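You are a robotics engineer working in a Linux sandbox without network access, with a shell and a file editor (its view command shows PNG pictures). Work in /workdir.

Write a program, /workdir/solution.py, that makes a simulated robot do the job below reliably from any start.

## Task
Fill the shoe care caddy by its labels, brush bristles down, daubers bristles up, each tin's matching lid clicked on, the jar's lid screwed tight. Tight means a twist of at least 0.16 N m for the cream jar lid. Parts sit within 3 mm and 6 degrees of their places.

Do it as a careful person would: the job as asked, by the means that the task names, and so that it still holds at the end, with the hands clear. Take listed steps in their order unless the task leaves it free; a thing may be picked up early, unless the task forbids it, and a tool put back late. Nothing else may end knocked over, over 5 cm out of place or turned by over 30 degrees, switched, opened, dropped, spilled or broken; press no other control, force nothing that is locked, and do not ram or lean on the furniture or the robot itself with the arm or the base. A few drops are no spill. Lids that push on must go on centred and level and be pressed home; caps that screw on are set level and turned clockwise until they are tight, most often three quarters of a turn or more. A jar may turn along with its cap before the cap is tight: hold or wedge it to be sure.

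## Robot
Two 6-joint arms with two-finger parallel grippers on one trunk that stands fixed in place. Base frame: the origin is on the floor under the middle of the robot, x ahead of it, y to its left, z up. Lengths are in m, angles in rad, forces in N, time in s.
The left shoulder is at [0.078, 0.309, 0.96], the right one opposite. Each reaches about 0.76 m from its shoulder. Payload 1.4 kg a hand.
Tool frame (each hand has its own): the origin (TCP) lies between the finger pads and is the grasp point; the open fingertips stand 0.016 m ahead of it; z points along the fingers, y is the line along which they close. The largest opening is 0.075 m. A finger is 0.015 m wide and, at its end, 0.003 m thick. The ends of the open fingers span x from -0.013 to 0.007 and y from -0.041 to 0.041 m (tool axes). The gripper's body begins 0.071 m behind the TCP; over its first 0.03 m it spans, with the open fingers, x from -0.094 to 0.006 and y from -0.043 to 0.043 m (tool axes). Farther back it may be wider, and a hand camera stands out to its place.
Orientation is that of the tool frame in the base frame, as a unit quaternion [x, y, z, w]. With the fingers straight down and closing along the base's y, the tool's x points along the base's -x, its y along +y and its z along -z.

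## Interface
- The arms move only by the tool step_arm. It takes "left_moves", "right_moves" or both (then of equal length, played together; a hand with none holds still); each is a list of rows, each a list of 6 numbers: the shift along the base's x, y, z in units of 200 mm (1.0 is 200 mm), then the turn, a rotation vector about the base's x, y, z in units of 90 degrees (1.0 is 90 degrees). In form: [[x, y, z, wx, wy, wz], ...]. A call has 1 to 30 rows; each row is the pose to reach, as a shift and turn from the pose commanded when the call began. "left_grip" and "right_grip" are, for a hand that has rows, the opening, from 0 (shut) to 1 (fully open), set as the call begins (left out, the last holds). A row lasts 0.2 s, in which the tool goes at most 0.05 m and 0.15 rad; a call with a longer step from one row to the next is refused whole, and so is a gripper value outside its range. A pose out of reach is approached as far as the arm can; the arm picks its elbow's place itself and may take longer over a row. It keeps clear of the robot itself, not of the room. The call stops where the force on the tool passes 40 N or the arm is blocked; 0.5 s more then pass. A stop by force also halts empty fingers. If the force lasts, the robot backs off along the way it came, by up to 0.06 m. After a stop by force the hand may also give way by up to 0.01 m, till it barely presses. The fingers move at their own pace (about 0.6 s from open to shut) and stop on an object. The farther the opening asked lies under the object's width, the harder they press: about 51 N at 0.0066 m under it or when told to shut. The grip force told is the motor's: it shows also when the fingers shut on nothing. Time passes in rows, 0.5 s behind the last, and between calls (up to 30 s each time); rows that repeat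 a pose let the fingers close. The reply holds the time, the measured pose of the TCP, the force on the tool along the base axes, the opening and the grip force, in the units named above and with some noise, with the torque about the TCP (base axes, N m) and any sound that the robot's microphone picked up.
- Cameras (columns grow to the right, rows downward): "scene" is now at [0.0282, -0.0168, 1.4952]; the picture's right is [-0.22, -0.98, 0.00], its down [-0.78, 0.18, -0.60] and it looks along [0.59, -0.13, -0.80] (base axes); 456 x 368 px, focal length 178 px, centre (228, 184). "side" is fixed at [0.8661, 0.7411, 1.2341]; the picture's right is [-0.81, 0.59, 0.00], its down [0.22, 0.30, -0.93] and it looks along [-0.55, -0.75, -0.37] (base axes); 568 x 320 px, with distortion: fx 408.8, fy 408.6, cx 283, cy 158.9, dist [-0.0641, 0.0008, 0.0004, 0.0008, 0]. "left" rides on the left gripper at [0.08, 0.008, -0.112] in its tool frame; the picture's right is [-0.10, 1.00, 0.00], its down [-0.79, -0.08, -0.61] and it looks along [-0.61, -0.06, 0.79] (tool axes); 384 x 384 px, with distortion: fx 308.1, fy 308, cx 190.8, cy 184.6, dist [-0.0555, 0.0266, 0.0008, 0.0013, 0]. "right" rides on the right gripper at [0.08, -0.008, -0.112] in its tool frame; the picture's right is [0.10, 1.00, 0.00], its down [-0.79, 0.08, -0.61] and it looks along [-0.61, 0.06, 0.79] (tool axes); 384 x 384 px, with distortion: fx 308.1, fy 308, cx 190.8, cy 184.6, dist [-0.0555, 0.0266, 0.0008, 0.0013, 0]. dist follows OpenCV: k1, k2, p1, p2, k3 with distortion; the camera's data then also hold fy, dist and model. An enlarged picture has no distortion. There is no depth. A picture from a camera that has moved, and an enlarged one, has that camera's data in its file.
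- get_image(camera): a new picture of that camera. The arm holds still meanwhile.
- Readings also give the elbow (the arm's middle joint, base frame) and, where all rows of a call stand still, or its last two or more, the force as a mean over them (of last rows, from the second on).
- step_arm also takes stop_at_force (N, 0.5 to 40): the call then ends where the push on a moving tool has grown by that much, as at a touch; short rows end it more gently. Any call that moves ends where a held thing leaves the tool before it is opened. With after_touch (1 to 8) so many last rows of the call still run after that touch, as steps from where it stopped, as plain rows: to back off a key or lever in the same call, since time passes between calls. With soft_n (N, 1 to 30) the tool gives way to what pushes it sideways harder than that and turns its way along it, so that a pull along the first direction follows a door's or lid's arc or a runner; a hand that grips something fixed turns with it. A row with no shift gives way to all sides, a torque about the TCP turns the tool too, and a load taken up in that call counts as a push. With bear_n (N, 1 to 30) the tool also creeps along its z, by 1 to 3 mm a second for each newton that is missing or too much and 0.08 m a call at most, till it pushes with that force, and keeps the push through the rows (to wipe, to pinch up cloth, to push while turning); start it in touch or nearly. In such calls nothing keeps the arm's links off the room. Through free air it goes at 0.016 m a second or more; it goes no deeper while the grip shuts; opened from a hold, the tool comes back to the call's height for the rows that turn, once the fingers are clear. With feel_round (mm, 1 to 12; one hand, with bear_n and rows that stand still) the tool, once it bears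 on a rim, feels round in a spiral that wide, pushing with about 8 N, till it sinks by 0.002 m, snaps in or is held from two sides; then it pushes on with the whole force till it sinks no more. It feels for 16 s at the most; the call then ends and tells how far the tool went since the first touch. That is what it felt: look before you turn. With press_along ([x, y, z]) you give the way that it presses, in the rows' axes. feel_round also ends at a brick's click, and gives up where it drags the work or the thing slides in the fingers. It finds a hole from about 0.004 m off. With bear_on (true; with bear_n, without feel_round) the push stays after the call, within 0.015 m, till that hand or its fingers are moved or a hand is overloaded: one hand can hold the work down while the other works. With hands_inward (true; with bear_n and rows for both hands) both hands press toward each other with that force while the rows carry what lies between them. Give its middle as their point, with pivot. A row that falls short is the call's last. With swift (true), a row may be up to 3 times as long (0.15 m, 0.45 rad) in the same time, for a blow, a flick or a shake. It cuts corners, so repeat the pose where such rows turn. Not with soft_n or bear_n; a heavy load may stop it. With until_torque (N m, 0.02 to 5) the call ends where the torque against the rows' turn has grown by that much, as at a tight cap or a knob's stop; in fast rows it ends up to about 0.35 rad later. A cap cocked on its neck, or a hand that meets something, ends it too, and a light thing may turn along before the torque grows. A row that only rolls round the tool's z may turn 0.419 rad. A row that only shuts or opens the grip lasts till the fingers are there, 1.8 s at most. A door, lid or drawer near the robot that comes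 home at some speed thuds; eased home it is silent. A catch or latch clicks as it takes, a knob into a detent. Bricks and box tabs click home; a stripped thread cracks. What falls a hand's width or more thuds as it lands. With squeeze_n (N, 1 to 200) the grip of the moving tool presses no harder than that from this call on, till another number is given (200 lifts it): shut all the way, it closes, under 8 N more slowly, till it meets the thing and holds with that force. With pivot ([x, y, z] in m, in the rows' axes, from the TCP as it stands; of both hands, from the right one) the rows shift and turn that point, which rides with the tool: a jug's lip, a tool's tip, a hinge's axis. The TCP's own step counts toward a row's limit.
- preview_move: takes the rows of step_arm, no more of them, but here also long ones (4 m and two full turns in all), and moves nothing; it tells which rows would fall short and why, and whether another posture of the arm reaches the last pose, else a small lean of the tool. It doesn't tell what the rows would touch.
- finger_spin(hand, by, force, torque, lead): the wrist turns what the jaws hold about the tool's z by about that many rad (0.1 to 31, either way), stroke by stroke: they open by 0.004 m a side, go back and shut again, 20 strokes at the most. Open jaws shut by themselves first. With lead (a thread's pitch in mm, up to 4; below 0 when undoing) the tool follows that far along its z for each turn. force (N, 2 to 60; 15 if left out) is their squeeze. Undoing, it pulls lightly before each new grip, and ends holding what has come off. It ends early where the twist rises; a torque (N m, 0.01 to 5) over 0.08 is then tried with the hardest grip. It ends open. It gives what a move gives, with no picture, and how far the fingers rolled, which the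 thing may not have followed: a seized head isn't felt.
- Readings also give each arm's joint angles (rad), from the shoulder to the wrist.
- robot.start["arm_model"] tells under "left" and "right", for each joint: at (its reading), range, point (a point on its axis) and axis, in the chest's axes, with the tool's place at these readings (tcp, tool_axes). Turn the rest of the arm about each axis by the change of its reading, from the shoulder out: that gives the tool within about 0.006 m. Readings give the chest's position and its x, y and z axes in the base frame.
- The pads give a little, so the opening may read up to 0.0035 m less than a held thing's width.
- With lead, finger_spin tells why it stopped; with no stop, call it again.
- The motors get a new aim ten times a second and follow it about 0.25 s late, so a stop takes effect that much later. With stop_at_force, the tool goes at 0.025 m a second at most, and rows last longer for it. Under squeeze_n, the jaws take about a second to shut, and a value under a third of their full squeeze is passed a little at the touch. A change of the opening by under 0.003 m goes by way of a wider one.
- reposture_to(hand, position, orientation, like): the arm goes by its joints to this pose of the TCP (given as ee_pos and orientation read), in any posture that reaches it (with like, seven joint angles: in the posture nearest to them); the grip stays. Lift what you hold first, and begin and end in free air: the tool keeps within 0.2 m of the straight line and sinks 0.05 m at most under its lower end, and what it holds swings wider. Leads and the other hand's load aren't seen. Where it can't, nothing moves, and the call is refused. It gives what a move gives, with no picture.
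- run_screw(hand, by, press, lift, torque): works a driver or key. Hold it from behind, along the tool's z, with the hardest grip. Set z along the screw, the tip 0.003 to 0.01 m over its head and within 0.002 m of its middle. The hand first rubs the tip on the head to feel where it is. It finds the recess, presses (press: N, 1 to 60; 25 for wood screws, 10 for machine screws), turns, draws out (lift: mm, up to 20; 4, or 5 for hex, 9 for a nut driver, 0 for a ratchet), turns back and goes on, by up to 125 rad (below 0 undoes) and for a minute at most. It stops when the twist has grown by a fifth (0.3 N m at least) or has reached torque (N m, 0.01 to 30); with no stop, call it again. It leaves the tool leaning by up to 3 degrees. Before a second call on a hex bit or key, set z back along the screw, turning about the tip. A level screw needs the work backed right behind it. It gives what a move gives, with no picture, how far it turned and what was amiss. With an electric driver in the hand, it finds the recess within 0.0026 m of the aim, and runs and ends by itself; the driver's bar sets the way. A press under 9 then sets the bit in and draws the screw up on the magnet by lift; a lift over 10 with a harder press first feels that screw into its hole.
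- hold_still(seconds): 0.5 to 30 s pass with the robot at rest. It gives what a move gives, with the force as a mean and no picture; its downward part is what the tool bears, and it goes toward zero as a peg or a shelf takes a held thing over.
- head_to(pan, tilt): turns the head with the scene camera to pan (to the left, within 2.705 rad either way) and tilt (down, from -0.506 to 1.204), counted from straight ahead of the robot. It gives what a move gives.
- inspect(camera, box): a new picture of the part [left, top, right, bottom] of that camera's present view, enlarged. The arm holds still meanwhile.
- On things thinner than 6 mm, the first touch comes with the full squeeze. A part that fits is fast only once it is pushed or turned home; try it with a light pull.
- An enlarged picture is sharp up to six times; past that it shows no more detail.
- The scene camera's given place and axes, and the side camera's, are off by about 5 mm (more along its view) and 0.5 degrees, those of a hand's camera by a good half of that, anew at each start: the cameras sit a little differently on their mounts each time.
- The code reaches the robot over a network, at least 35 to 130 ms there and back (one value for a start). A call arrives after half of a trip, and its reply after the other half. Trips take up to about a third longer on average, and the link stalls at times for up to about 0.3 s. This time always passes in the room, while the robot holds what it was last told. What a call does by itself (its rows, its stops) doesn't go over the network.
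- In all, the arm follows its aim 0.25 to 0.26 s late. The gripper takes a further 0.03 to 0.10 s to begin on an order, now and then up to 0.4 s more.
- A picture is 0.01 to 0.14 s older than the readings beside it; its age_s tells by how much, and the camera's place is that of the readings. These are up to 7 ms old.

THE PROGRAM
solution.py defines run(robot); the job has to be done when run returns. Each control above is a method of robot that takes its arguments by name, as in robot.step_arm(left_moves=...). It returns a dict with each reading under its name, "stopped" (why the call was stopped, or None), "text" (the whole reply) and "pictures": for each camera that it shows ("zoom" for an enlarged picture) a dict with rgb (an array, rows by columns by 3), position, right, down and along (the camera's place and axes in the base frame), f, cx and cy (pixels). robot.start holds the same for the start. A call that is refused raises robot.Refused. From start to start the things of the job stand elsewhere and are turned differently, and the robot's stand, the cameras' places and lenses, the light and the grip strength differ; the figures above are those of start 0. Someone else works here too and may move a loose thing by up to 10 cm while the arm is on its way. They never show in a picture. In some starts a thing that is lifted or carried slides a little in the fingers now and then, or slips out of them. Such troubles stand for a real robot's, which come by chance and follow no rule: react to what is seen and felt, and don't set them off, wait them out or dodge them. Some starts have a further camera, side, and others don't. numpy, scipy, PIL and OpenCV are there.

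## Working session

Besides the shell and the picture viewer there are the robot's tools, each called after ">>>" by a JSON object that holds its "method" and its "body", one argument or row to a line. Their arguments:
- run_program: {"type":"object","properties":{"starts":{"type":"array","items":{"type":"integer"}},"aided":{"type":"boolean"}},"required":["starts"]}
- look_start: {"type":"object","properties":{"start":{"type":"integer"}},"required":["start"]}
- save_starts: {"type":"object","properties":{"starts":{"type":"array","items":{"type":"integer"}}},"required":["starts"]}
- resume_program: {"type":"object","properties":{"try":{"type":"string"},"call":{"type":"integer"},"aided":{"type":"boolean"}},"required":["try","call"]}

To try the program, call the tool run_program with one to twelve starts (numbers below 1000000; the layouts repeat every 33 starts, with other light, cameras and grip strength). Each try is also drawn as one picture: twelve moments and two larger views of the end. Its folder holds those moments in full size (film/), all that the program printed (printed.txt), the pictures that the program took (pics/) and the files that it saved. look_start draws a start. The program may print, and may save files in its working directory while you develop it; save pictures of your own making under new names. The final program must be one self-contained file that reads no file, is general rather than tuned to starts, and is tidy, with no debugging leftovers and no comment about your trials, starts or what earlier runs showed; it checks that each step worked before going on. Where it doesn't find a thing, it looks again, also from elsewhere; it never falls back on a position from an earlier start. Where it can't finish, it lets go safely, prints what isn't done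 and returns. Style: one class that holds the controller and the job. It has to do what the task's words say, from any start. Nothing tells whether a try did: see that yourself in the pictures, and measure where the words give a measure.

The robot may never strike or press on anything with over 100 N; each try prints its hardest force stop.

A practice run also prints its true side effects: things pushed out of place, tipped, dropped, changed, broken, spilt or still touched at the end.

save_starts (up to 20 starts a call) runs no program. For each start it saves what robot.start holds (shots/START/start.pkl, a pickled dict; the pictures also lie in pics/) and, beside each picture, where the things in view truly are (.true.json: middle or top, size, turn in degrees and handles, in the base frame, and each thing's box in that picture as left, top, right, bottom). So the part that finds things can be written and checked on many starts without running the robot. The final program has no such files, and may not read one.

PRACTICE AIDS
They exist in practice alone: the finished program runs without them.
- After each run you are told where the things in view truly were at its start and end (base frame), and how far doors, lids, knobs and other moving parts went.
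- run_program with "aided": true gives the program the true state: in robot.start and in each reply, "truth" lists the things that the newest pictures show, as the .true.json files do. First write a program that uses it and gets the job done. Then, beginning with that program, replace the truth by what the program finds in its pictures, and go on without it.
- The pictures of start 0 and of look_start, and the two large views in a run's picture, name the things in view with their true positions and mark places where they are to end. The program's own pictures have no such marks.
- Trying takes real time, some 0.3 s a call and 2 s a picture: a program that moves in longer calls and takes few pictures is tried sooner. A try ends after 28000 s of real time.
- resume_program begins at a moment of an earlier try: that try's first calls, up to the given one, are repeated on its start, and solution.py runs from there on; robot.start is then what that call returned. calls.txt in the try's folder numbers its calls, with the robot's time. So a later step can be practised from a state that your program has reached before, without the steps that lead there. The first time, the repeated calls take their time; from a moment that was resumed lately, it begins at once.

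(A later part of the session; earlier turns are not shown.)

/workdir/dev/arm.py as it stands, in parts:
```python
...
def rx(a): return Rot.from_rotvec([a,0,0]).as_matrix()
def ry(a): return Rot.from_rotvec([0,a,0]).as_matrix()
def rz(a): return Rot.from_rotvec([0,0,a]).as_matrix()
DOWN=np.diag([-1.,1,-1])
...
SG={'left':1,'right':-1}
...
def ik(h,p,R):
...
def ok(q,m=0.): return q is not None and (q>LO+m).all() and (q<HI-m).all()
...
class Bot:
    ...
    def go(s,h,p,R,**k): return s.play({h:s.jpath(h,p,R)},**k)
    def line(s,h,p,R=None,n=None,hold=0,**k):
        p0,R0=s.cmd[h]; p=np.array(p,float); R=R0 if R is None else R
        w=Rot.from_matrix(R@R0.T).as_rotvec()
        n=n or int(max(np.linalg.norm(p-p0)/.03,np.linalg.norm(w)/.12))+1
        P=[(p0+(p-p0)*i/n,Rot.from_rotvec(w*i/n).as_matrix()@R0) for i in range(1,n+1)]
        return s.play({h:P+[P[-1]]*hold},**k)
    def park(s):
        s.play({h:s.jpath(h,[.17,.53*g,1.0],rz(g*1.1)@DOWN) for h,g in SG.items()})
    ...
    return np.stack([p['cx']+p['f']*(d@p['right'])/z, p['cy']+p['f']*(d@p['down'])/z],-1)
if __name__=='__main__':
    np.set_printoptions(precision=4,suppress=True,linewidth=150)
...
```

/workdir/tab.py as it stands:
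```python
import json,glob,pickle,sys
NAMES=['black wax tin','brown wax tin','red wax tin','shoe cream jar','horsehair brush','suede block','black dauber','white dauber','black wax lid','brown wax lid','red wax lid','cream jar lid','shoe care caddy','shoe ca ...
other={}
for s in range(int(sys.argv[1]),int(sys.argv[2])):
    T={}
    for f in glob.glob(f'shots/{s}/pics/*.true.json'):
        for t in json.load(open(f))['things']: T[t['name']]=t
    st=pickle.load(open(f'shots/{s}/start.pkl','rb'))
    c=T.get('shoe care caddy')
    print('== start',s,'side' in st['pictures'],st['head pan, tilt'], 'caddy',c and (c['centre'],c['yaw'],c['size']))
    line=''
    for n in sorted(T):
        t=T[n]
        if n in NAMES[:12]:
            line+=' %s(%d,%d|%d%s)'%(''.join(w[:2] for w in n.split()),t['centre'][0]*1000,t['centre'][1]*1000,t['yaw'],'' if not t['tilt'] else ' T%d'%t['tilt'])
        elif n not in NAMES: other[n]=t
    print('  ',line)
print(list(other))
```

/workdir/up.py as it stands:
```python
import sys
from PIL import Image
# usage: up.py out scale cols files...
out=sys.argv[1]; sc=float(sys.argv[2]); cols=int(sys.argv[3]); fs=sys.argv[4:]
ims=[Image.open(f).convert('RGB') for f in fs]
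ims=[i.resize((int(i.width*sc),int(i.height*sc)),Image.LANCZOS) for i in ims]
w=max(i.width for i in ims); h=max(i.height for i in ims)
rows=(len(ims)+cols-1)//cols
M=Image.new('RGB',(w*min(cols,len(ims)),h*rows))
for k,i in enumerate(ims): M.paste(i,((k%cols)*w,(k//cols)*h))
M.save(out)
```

View /workdir/v.png

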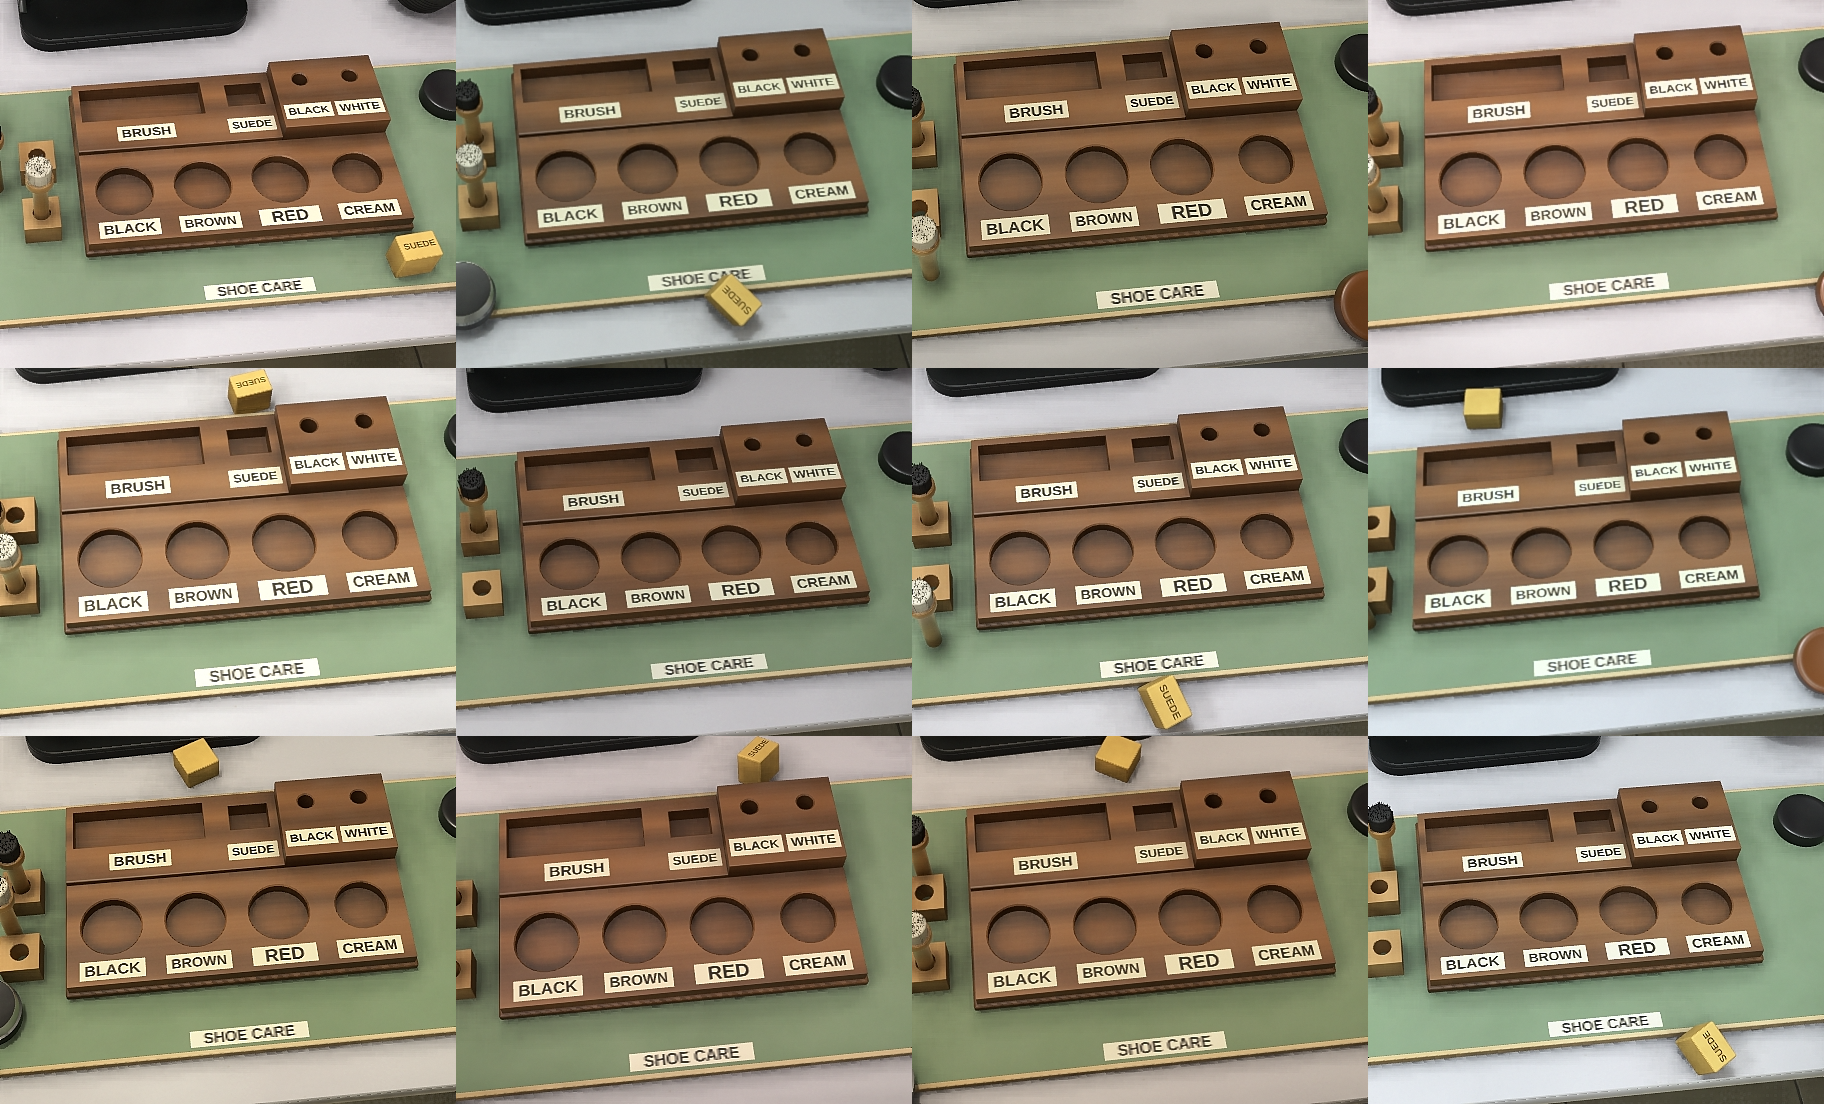

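View /workdir/v2.png

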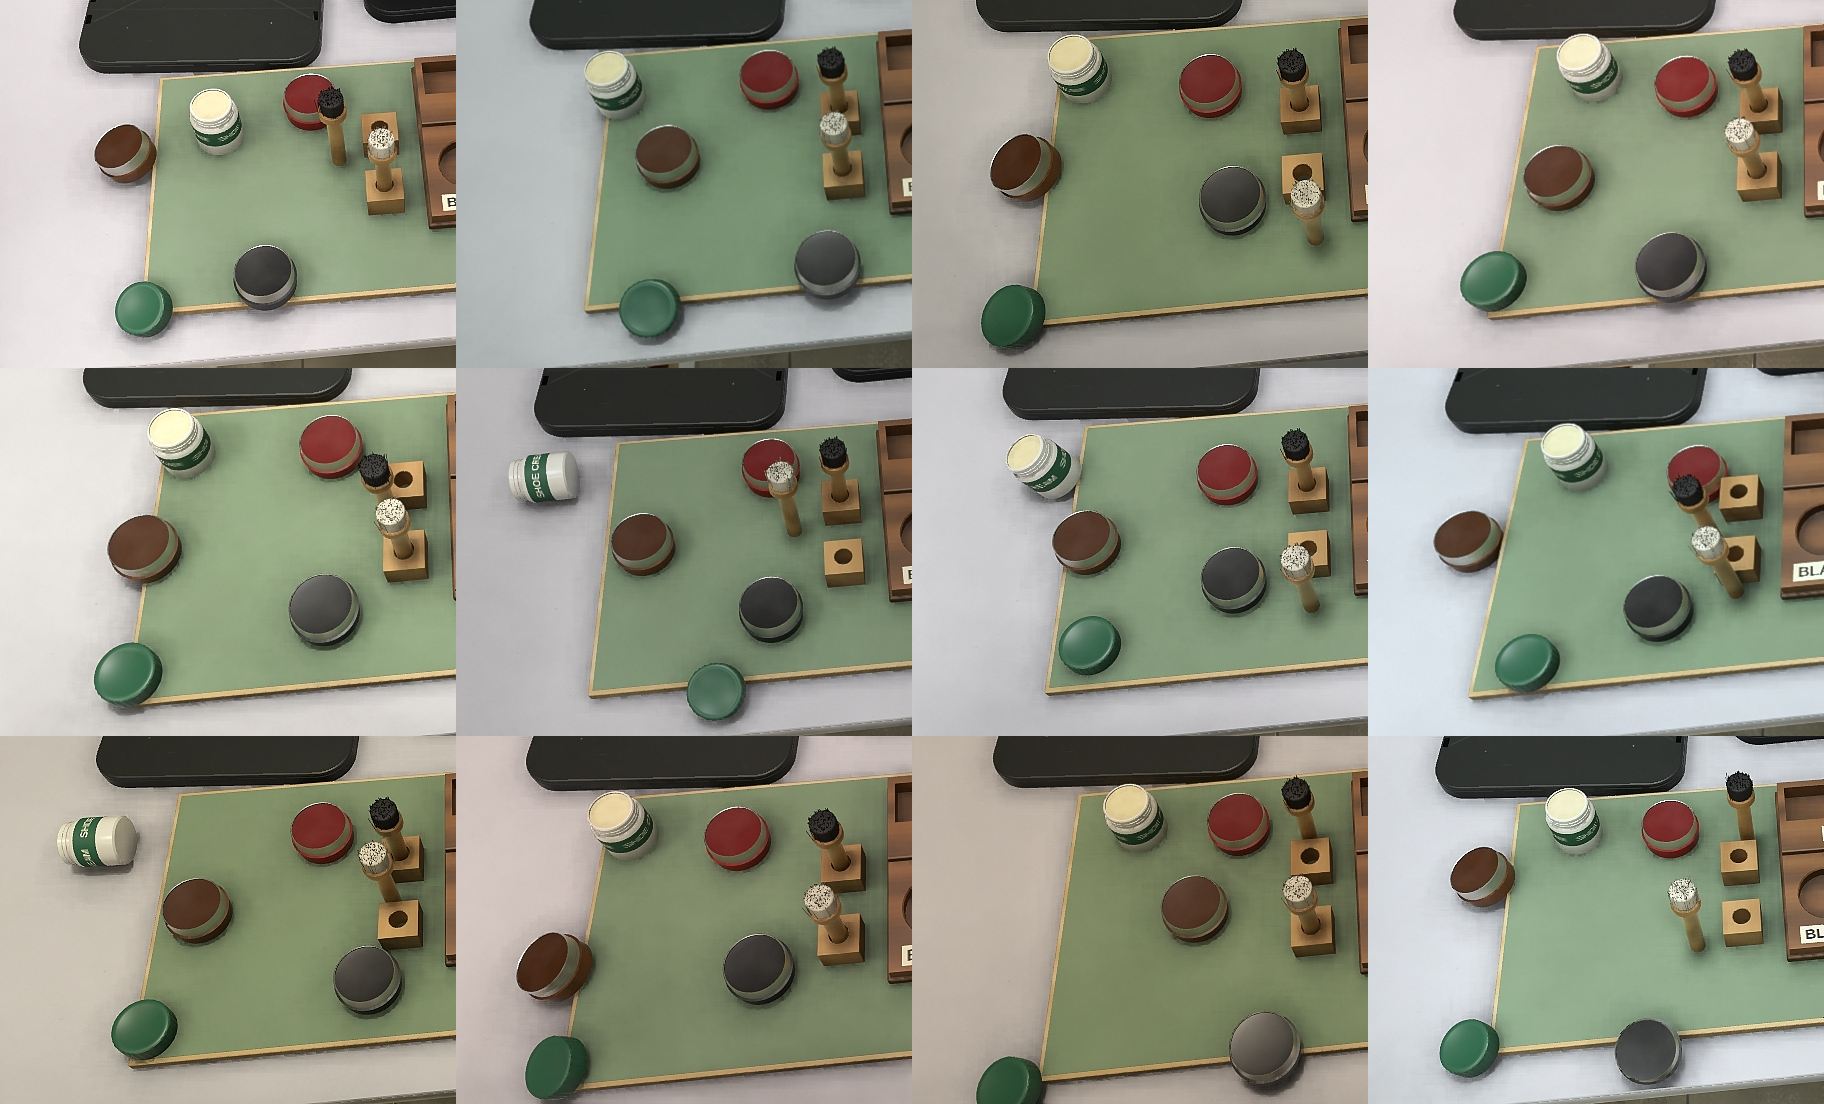

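```bash
cd /workdir
cat > solution.py <<'E'
import sys,os,time; sys.path.insert(0,'/workdir/dev')
from arm import *
def run(robot):
    b=Bot(robot); b.park()
    c=np.array([.385,-.15,.761]); out=[]
    rng=np.random.default_rng(1)
    for h in ('right','left'):
        g=SG[h]; n=0
        b.go(h,[.3,.2*g,.98],DOWN)
        while n<22:
            p=c+[rng.uniform(-.08,.05),rng.uniform(-.12,.15),rng.uniform(.09,.2)]
            az=np.arctan2(p[1]-.3*g,p[0]-.06)
            R=rz(az+rng.uniform(-1.2,1.2))@ry(-rng.uniform(-.25,.45))@rx(rng.uniform(-.2,.2))@DOWN
            if not ok(ik(h,p,R),.05): continue
            if (p+R@[.08,0,-.112])[2]<.92 or (p+R@[-.094,0,-.071])[0]>c[0]+.12: continue
            if h=='right' and p[1]>0.03: continue
            n+=1
            b.go(h,p,R)
            r=robot.inspect(camera=h,box=[0,0,384,384])
            out.append(dict(h=h,cmd=b.cmd[h],r={k:v for k,v in b.r.items() if k not in('pictures','truth')},pic=r['pictures']['zoom']))
        b.line(h,b.cmd[h][0]*[1,1,0]+[0,0,.97]) if ok(ik(h,b.cmd[h][0]*[1,1,0]+[0,0,.97],b.cmd[h][1])) else 0
        b.park()
    pickle.dump(out,open('views.pkl','wb'))
E
```

```text
(no output)
```

>>> {"method": "run_program", "body": {
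  "starts": [3]
}}

```text
start 3: the program ran to its end; ended at 132 s after 94 calls; force stops 0; side effects: none; picture: runs/006_start3/film.png
truly, at the start (base frame, m): black wax tin middle [0.316, 0.099, 0.775], turned -11.0 degrees; brown wax tin middle [0.364, 0.274, 0.771], turned 45.0 degrees; red wax tin middle [0.426, 0.119, 0.775], turned 89.0 degrees; shoe cream jar middle [0.448, 0.233, 0.787], turned -59.0 degrees; horsehair brush middle [0.438, -0.499, 0.779], turned -72.0 degrees; suede block middle [0.255, -0.542, 0.778], turned 139.0 degrees; black dauber middle [0.395, 0.04, 0.811], turned -90.0 degrees; white dauber middle [0.282, 0.033, 0.811], turned 179.0 degrees; black wax lid middle [0.445, -0.385, 0.769], turned -90.0 degrees; brown wax lid middle [0.219, -0.32, 0.765], turned -163.0 degrees; red wax lid middle [0.345, -0.496, 0.769], turned 35.0 degrees; cream jar lid middle [0.241, 0.271, 0.764], turned -61.0 degrees; shoe care caddy middle [0.385, -0.15, 0.782], turned -90.0 degrees; shoe care work board middle [0.365, -0.15, 0.768], turned -90.0 degrees; loose side post middle [0.661, -0.105, 0.926], turned -112.0 degrees; lower side post middle [0.641, -0.2, 0.832], turned -88.0 degrees
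truly, at the end (base frame, m): black wax tin middle [0.316, 0.099, 0.775], turned -11.0 degrees; brown wax tin middle [0.364, 0.274, 0.771], turned 45.0 degrees; red wax tin middle [0.426, 0.119, 0.775], turned 89.0 degrees; shoe cream jar middle [0.448, 0.233, 0.787], turned -59.0 degrees; horsehair brush middle [0.438, -0.499, 0.779], turned -72.0 degrees; suede block middle [0.255, -0.542, 0.778], turned 139.0 degrees; black dauber middle [0.394, 0.043, 0.811], turned -93.0 degrees; white dauber middle [0.282, 0.033, 0.811], turned 179.0 degrees; black wax lid middle [0.445, -0.385, 0.769], turned -90.0 degrees; brown wax lid middle [0.219, -0.32, 0.765], turned -163.0 degrees; red wax lid middle [0.345, -0.496, 0.769], turned 35.0 degrees; cream jar lid middle [0.241, 0.271, 0.764], turned -61.0 degrees
truly, parts that move: spray trigger turns from 0 (shut) to 20 (open) degrees: -0 at the start, -0 to -0 on the way, -0 at the end
```

```bash
cd /workdir; d=$(ls -d runs/*_start3 | tail -1); echo $d; python3 up.py v.png 0.8 6 $(ls $d/pics/*zoom.png | sed -n '1,12p;23,34p')
```

```text
runs/006_start3
```

View /workdir/v.png

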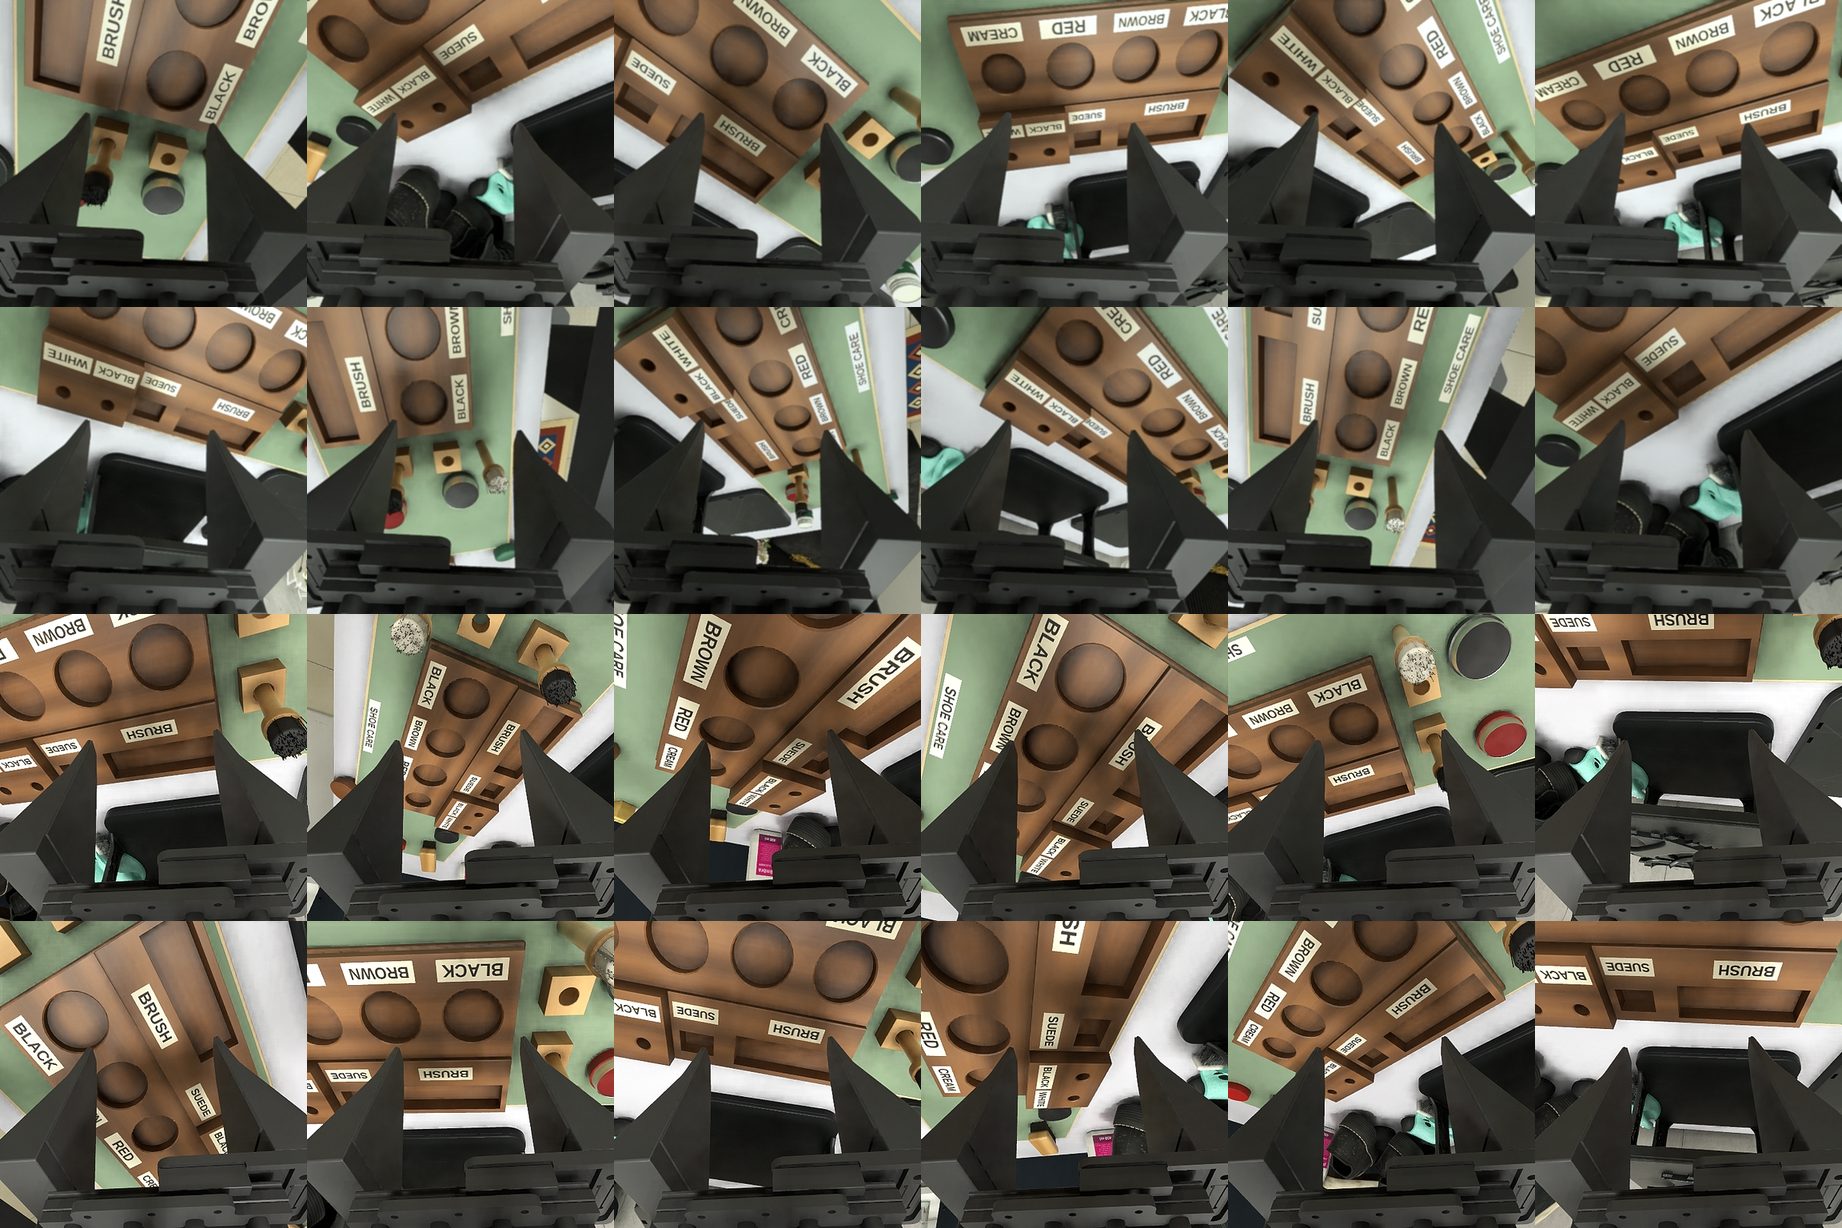

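```bash
cd /workdir; cat > dev/bp.py <<'E'
import json,numpy as np
np.set_printoptions(precision=1,suppress=True,linewidth=150)
p=json.load(open('/workdir/runs/004_start1/pics/002_zoom.json')); p={k:np.array(v) for k,v in p.items()}
def bp(uv,z):
    uv=(np.array(uv,float)-[729,0])/1.6
    d=p['along']+np.outer((uv[:,0]-p['cx'])/p['f'],p['right'])+np.outer((uv[:,1]-p['cy'])/p['f'],p['down'])
    X=p['position']+d*((z-p['position'][2])/d[:,2])[:,None]
    return ((X-[.535,-.05,0])[:,:2]*1000)
z1,z2,z3=.776,.781,.803
for n,z,uv in [('BLACK',z1,[(807,410),(926,397),(928,427),(808,441)]),('BROWN',z1,[(963,394),(1081,381),(1085,410),(966,422)]),('RED',z1,[(1118,376),(1236,363),(1240,393),(1122,405)]),('CREAM',z1,[(1270,359),(1386,346),(1392,374),(1275,388)]),
('BRUSH',z2,[(854,222),(967,211),(969,239),(856,250)]),('SUEDE',z2,[(1070,201),(1160,192),(1163,217),(1074,227)]),('B2',z3,[(1175,170),(1265,161),(1269,187),(1179,196)]),('W',z3,[(1272,161),(1362,152),(1367,177),(1277,187)]),('SC',.761,[(1010,524),(1222,502),(1227,528),(1015,552)]),
('pock',z1,[(863,347),(1016,330),(1166,313),(1315,296),(806,353),(1267,301)]),('holes',z3,[(1210,119),(1305,108),(1195,120)]),('bs',z2,[(788,155),(1023,131),(1030,190),(789,214)]),('ss',z2,[(1070,135),(1140,128),(1147,168),(1074,175)]),
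('t1',z1,[(778,280),(1378,220),(1415,381),(785,455)]),('t2',z2,[(775,145),(1155,107),(1174,232),(778,272)]),('t3',z3,[(1154,87),(1347,68),(1377,190),(1174,210)]),('base',.761,[(785,476),(1419,402)])]:
    print(n,bp(uv,z).tolist().__repr__() if 0 else ' '.join('(%.0f,%.0f)'%tuple(a) for a in bp(uv,z)))
E
python3 dev/bp.py; python3 -c "
from PIL import Image
import glob
f=sorted(glob.glob('/workdir/runs/006_start3/pics/*zoom.png'))
M=Image.new('RGB',(1536,768))
for k,i in enumerate([7,24]): M.paste(Image.open(f[i]).resize((768,768),Image.BICUBIC),(k*768,0))
M.save('/workdir/v.png')"
```

```text
BLACK (-62,143) (-62,86) (-79,87) (-79,143)
BROWN (-63,69) (-63,12) (-80,12) (-79,69)
RED (-63,-6) (-63,-64) (-80,-63) (-79,-6)
CREAM (-63,-81) (-63,-138) (-79,-137) (-79,-80)
BRUSH (44,115) (43,58) (25,58) (26,115)
SUEDE (42,5) (42,-41) (26,-40) (26,5)
B2 (38,-48) (37,-94) (21,-93) (21,-48)
W (37,-97) (36,-143) (20,-142) (20,-97)
SC (-128,53) (-130,-47) (-143,-47) (-143,52)
pock (-29,115) (-29,40) (-29,-34) (-29,-109) (-29,143) (-29,-85)
holes (68,-70) (69,-120) (68,-63)
bs (92,147) (92,24) (52,25) (53,148)
ss (86,0) (86,-37) (58,-37) (59,1)
t1 (16,155) (13,-150) (-85,-148) (-85,154)
t2 (100,154) (99,-46) (16,-45) (17,154)
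t3 (93,-45) (93,-146) (12,-146) (13,-44)
base (-88,157) (-88,-151)
```

View /workdir/v.png

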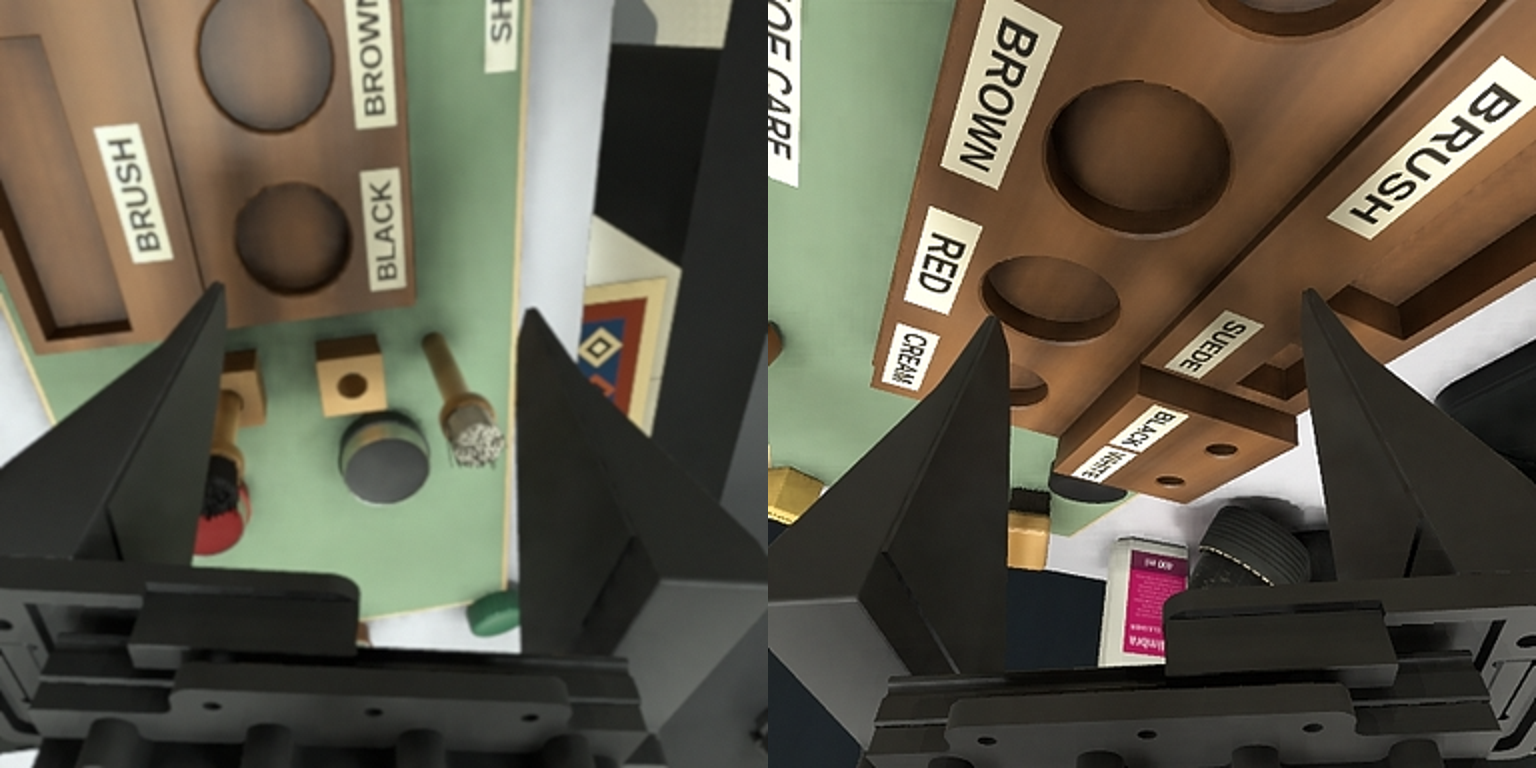

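```bash
cd /workdir; cat > dev/vis.py <<'E'
import numpy as np, cv2, pickle
from scipy.spatial.transform import Rotation as Rot
class V:
    def __init__(s,p):
        s.p=np.array(p['position'],float); R=np.array([p['right'],p['down'],p['along']],float).T
        u,_,vt=np.linalg.svd(R); s.R=u@vt
        s.f=p['f']; s.c=np.array([p['cx'],p['cy']])-.5; s.rgb=p['rgb']; s.im=p['rgb'].astype(np.float32)
        s.p0=s.p.copy(); s.R0=s.R.copy()
    def proj(s,X):
        Y=(X-s.p)@s.R; return Y[...,:2]/np.maximum(Y[...,2:],1e-3)*s.f+s.c
    def at(s,uv,im=None):
        im=s.im if im is None else im
        sh=uv.shape[:-1]; uv=uv.reshape(-1,2).astype(np.float32); n=len(uv); m=-n%1000
        uv=np.r_[uv,np.zeros((m,2),np.float32)].reshape(-1,1000,2)
        o=cv2.remap(im,uv[...,0],uv[...,1],cv2.INTER_LINEAR,borderMode=cv2.BORDER_REPLICATE)
        return o.reshape(-1,*im.shape[2:])[:n].reshape(*sh,*im.shape[2:])
    def inside(s,uv,m=2): return (uv>m).all(-1)&(uv<np.array(s.im.shape[1::-1])-1-m).all(-1)
def rect(x0,x1,y0,y1,z,step=.003,trim=.0015):
    P=[];T=[];N=[]
    c=[(x0,y0),(x1,y0),(x1,y1),(x0,y1)]
    for a,b in zip(c,c[1:]+c[:1]):
        a=np.array([*a,z]);b=np.array([*b,z]);L=np.linalg.norm(b-a);t=(b-a)/L
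        n=step if isinstance(step,int) else max(2,int(L/step))
        for u in np.linspace(trim,L-trim,n): P.append(a+t*u);T.append(t);N.append([t[1],-t[0],0])
    return np.array(P),np.array(T),np.array(N)
def circ(x,y,z,r,n=48):
    a=np.arange(n)*2*np.pi/n; N=np.c_[np.cos(a),np.sin(a),0*a]
    return np.array([x,y,z])+r*N,np.c_[-np.sin(a),np.cos(a),0*a],N
def normals(v,P,T,N):
    uv=v.proj(P); t=v.proj(P+1e-4*T)-uv; n=np.c_[t[:,1],-t[:,0]]; n/=np.linalg.norm(n,axis=1)[:,None]+1e-12
    n*=np.sign(((v.proj(P+1e-4*N)-uv)*n).sum(1))[:,None]
    return uv,n
def woodness(c):
    s=c.sum(-1)+30
    return np.clip(((c[...,0]-c[...,2])/s-.06)/.05,0,1)*np.clip(((c[...,0]-c[...,1])/s-.03)/.04,0,1)
def paper(c):
    return np.clip((c.min(-1)-90)/40,0,1)*np.clip((.14-(c.max(-1)-c.min(-1))/(c.sum(-1)+30))/.04,0,1)
def find_edges(v,uv,n,pol,w,floor=6):
    s=np.arange(-w-2,w+2.01,.5)
    t=np.c_[-n[:,1],n[:,0]]
    pr=sum(v.at(uv[:,None]+k*t[:,None]+s[None,:,None]*n[:,None]) for k in(-1,0,1))/3
    D=pr[:,4:]-pr[:,:-4]; s=s[2:-2]
    G=np.where(pol[:,None]==0,np.linalg.norm(D,axis=-1)/1.7,pol[:,None]*D.mean(-1))
    pk=(G[:,1:-1]>=G[:,:-2])&(G[:,1:-1]>G[:,2:])&(G[:,1:-1]>floor)
    sub=.25*(G[:,2:]-G[:,:-2])/np.maximum(2*G[:,1:-1]-G[:,2:]-G[:,:-2],1e-6)
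    pos=s[1:-1]+sub
    sc=np.where(pk,G[:,1:-1]*np.exp(-.5*(pos/(w*.7))**2),0)
    k=sc.argmax(1); i=np.arange(len(k))
    return pos[i,k],np.where(sc[i,k]>0,G[:,1:-1][i,k],0),pr[i,np.clip(k+3-5,0,None)],pr[i,np.clip(k+3+5,0,pr.shape[1]-1)]
E
cat > dev/ba.py <<'E'
import sys,glob; sys.path.insert(0,'/workdir/dev')
from vis import *
from scipy.optimize import least_squares
np.set_printoptions(precision=1,suppress=True,linewidth=170)
par=dict(z1=776,z2=781,z3=803,zb=761.2,lx0=-86,lx1=-69,lw=57,ly0=112.5,ly1=37.5,ly2=-37.5,ly3=-112.5,
 bx0=20,bx1=37,by0=56,by1=113,sx0=20,sx1=36,sy0=-43,sy1=3,dx0=15,dx1=31,d0y0=-96,d0y1=-50,d1y0=-145,d1y1=-99,
 cx0=-149,cx1=-135,cy0=-50,cy1=50,px=-35,py0=112.5,py1=37.5,py2=-37.5,py3=-112.5,pr=28.5,pr3=24,hx=62,hy0=-72,hy1=-122,hr=7,
 qx0=46,qx1=86,qy0=22,qy1=145,ux0=52,ux1=80,uy0=-39,uy1=-2,front=-91,back=94,left=152,right=-152,back3=88,right3=-148,left3=-47,front3=7,front2=10,bb=112.5,bf=-152.5)
try: par.update(pickle.load(open('/workdir/dev/ba.pkl','rb'))['par'])
except Exception: pass
K=list(par)
def seg(a,b,N,n=14):
    a=np.array(a);b=np.array(b);u=np.linspace(.05,.95,n)[:,None];t=(b-a)/np.linalg.norm(b-a)
    return a+(b-a)*u,np.tile(t,(n,1)),np.tile(N,(n,1))
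def model(x):
    d=type('o',(),dict(zip(K,np.array(x)/1000)));L=[]
    for y in(d.ly0,d.ly1,d.ly2,d.ly3): L.append((rect(d.lx0,d.lx1,y-d.lw/2,y+d.lw/2,d.z1,8),1))
    L.append((rect(d.bx0,d.bx1,d.by0,d.by1,d.z2,8),1));L.append((rect(d.sx0,d.sx1,d.sy0,d.sy1,d.z2,8),1))
    L.append((rect(d.dx0,d.dx1,d.d0y0,d.d0y1,d.z3,8),1));L.append((rect(d.dx0,d.dx1,d.d1y0,d.d1y1,d.z3,8),1))
    L.append((rect(d.cx0,d.cx1,d.cy0,d.cy1,d.zb,8),2))
    for y,r in((d.py0,d.pr),(d.py1,d.pr),(d.py2,d.pr),(d.py3,d.pr3)): L.append((circ(d.px,y,d.z1,r,32),3))
    for y in(d.hy0,d.hy1): L.append((circ(d.hx,y,d.z3,d.hr,16),3))
    L.append((rect(d.qx0,d.qx1,d.qy0,d.qy1,d.z2,8),3));L.append((rect(d.ux0,d.ux1,d.uy0,d.uy1,d.z2,5),3))
    L.append((seg([d.back,d.left,d.z2],[d.back,d.left3,d.z2],[1,0,0]),4))
    L.append((seg([d.back3,d.right3,d.z3],[d.back3,d.left3,d.z3],[1,0,0]),4))
    L.append((seg([d.front3,d.right3,d.z3],[d.front3,d.left3,d.z3],[-1,0,0]),4))
    L.append((seg([d.front2,d.left,d.z2],[d.front2,d.left3,d.z2],[-1,0,0]),4))
    L.append((seg([d.front3,d.right3,d.z3],[d.back3,d.right3,d.z3],[0,-1,0]),4))
    L.append((seg([d.front3,d.left3,d.z3],[d.back3,d.left3,d.z3],[0,1,0]),4))
    L.append((seg([d.front,d.left,d.z1],[d.front,d.right,d.z1],[-1,0,0]),4))
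    L.append((seg([d.front,d.left,d.z1],[d.front2,d.left,d.z1],[0,1,0]),4))
    L.append((seg([d.front,d.right,d.z1],[d.front2,d.right,d.z1],[0,-1,0]),4))
    return [np.concatenate([l[0][i] for l in L]) for i in range(3)]+[np.concatenate([[l[1]]*len(l[0][0]) for l in L])]
def coarse(v,M,rng=.12):
    P,T,N,k=M; P=P[k==1];N=N[k==1]
    A=cv2.GaussianBlur(paper(v.im),(0,0),1.5);B=cv2.GaussianBlur(woodness(v.im),(0,0),1.5)
    best=(-1,)
    for sc in (.95,1,1.05):
      for roll in np.arange(-rng,rng+.01,.02):
        for a in np.arange(-rng,rng+1e-6,.008):
            w=np.array([[a,b,roll] for b in np.arange(-rng,rng+1e-6,.008)]); R=v.R@Rot.from_rotvec(w).as_matrix()
            o=[]
            for X,I in((P-.002*N,A),(P+.003*N,B)):
                Y=(X[::2]-v.p)@R; uv=Y[...,:2]/np.maximum(Y[...,2:],1e-3)*v.f*sc+v.c
                o.append(v.at(uv,I)*v.inside(uv))
            s=(o[0]*o[1]).sum(1); i=s.argmax()
            if s[i]>best[0]: best=(s[i],R[i])
    v.R=best[1]; return best[0]
def measure(v,M,w):
    P,T,N,k=M; uv,n=normals(v,P,T,N)
    d,g,ci,co=find_edges(v,uv,n,np.where(k<=2,-1,0),w)
    good=v.inside(uv,4)&(g>0)&(((P-v.p)@v.R)[:,2]>.03)
    good&=np.where(k==1,(paper(ci)>.3)&(woodness(co)>.5)&(g>20),True)
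    good&=np.where(k==2,(paper(ci)>.3)&(co[:,1]>co[:,0]+5)&(g>15),True)
    good&=np.where(k==3,(woodness(co)>.7)&(woodness(ci)>.3)&(g>10),True)
    good&=np.where(k==4,((woodness(ci)>.7))&(g>10)&(co.max(1)>50),True)
    return np.nonzero(good)[0],(uv+n*d[:,None])[good],n[good]
def resid(v,x,P,m,R,p):
    v.R=R@Rot.from_rotvec(x[:3]).as_matrix(); v.p=p+x[3:6]
    return ((v.proj(P[m[0]])-m[1])*m[2]).sum(1)
def fit(v,M,ws=(8,5,3),labels_first=True):
    for j,w in enumerate(ws):
        m=measure(v,M,w)
        if labels_first and j<2: g=M[3][m[0]]<=2; m=[a[g] for a in m]
        R,p=v.R.copy(),v.p.copy()
        o=least_squares(lambda x:np.r_[resid(v,x,M[0],m,R,p),x[:3]*10,x[3:]*50],np.zeros(6),loss='cauchy',f_scale=w/5,x_scale=.01)
        r=resid(v,o.x,M[0],m,R,p)
    return len(r),np.median(np.abs(r))
def draw(v,P,sc=2):
    im=cv2.resize(v.rgb,None,fx=sc,fy=sc,interpolation=cv2.INTER_CUBIC)
    for u in (v.proj(P)+.5)*sc-.5:
        if abs(u).max()<5000: cv2.circle(im,(int(u[0]*16),int(u[1]*16)),16,(0,255,255),-1,cv2.LINE_AA,4)
    return im
if __name__=='__main__':
    x=np.array([par[k] for k in K],float); M=model(x)
    try: views=pickle.load(open('/workdir/dev/ba.pkl','rb'))['views']
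    except Exception:
        views=[]
        for e in pickle.load(open('/workdir/runs/006_start3/views.pkl','rb')):
            v=V(e['pic']); v.p-=[.385,-.15,0]; v.p0=v.p.copy(); v.e=e; sc=coarse(v,M); n,md=fit(v,M,(10,8,5,3)); print(len(views),'%.0f'%sc,n,'%.2f'%md,end=' | ')
            if n>100 and md<.7: views.append(v)
        for f in glob.glob('/workdir/runs/005*/survey.pkl'):
            o=pickle.load(open(f,'rb')); v=V(o['z'][1]); T={t['name']:t for t in o['truth']}
            c=np.round((np.array(T['black wax lid']['centre'])+[-.06,.235,0]-[.035,0,0])/.05)*.05+[.035,0,0]; c[2]=0
            if 'shoe care caddy' in T: c=np.array(T['shoe care caddy']['centre'])*[1,1,0]
            v.p-=c; v.p0=v.p.copy(); v.e=None; sc=coarse(v,M,.04); n,md=fit(v,M,(6,4,3)); print('S','%.0f'%sc,n,'%.2f'%md,end=' | ')
            if n>100 and md<.9: views.append(v)
    fixed={'zb':761.2,'ly0':None}
    for it in range(4):
        ms=[measure(v,M,3) for v in views]; base=[(v.R.copy(),v.p.copy()) for v in views]; x0=x.copy()
        def F(z):
            xx=x0+z[:len(K)]; P=model(xx)[0]; d=dict(zip(K,xx))
            out=[resid(v,z[len(K)+6*i:][:6]*.001,P,m,*b) for i,(v,m,b) in enumerate(zip(views,ms,base))]
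            out.append(np.array([d['z3']-803,d['left']+d['right'],d['front']+d['back']-3,d['ly0']-d['ly3']-225])*20); out.append(z[:len(K)]*.05)
            return np.concatenate(out)
        z=np.zeros(len(K)+6*len(views))
        for gn in range(3):
            r=F(z); J=np.zeros((len(r),len(z)))
            for j in range(len(K)): e=z.copy();e[j]+=1e-3;J[:,j]=(F(e)-r)/1e-3
            rows=np.repeat(np.arange(len(views)),[len(m[0]) for m in ms])
            for j in range(6):
                e=z.copy();e[len(K)+j::6]+=1e-3;J[np.arange(len(rows)),len(K)+6*rows+j]=((F(e)-r)/1e-3)[:len(rows)]
            w=1/(1+(r/.4)**2); w[len(rows):]=1
            z-=np.linalg.solve(J.T@(J*w[:,None])+1e-6*np.eye(len(z)),J.T@(w*r))
        r=F(z); x=x0+z[:len(K)]; M=model(x); print('\nmed',np.median(abs(r)),len(r))
    print({k:round(float(a),1) for k,a in zip(K,x)})
    pickle.dump(dict(par=dict(zip(K,x)),views=views),open('/workdir/dev/ba.pkl','wb'))
    from PIL import Image
    Image.fromarray(np.hstack([draw(views[i],M[0])[:736] for i in(5,-1)])).save('/workdir/v.png')
E
time python3 dev/ba.py
```

```text
0 25 138 0.38 | 1 28 201 0.93 | 1 39 249 0.62 | 2 76 488 0.48 | 3 61 419 0.69 | 4 66 478 0.62 | 5 48 388 0.63 | 6 30 185 0.42 | 7 60 439 0.77 | 7 56 421 0.72 | 7 37 278 0.40 | 8 27 208 0.63 | 9 19 115 0.26 | 10 25 182 0.60 | 11 41 283 0.64 | 12 44 243 0.39 | 13 31 216 0.45 | 14 30 238 0.71 | 14 30 245 0.47 | 15 23 173 0.44 | 16 60 374 0.66 | 17 37 260 0.69 | 18 48 288 0.50 | 19 48 473 0.49 | 20 48 358 0.49 | 21 51 365 1.11 | 21 41 248 0.39 | 22 18 112 0.32 | 23 41 305 0.38 | 24 53 281 0.39 | 25 35 295 0.61 | 26 34 278 0.68 | 27 54 430 0.41 | 28 34 211 0.49 | 29 39 210 0.44 | 30 39 339 0.43 | 31 33 218 0.44 | 32 39 348 0.53 | 33 51 406 0.47 | 34 25 168 0.32 | 35 36 287 0.81 | 35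 60 365 0.39 | 36 61 451 0.40 | 37 58 397 0.52 | S 68 608 0.50 | S 81 612 0.42 | S 79 608 0.41 | S 66 604 0.40 | S 40 235 0.29 | S 76 610 0.35 | S 64 611 0.35 | S 67 612 0.39 | S 81 614 0.44 | S 68 611 0.45 | S 72 597 0.46 | S 84 607 0.37 | 
med 0.1369916708930737 18101

med 0.12536530104972035 18751

med 0.12272004361371798 18793

med 0.12299221785856784 18786
{'z1': 780.7, 'z2': 788.0, 'z3': 803.0, 'zb': 757.5, 'lx0': -86.2, 'lx1': -68.7, 'lw': 57.0, 'ly0': 112.5, 'ly1': 37.5, 'ly2': -37.5, 'ly3': -112.5, 'bx0': 18.8, 'bx1': 36.5, 'by0': 55.2, 'by1': 112.1, 'sx0': 18.9, 'sx1': 36.6, 'sy0': -44.6, 'sy1': 2.2, 'dx0': 18.7, 'dx1': 36.5, 'd0y0': -98.4, 'd0y1': -51.5, 'd1y0': -149.0, 'd1y1': -102.1, 'cx0': -145.5, 'cx1': -131.2, 'cy0': -50.7, 'cy1': 50.7, 'px': -35.5, 'py0': 112.7, 'py1': 37.8, 'py2': -37.0, 'py3': -111.9, 'pr': 27.3, 'pr3': 23.6, 'hx': 67.5, 'hy0': -74.6, 'hy1': -125.2, 'hr': 7.5, 'qx0': 45.5, 'qx1': 86.5, 'qy0': 22.0, 'qy1': 145.3, 'ux0': 52.2, 'ux1': 80.0, 'uy0': -39.9, 'uy1': -2.2, 'front': -90.8, 'back': 93.8, 'left': 152.1, 'right': -152.1, 'back3': 93.6, 'right3': -151.7, 'left3': -48.6, 'front3': 8.7, 'front2': 9.0, 'bb': 112.5, 'bf': -152.5}
real	0m41.434s
user	0m42.278s
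sys	0m0.915s
```

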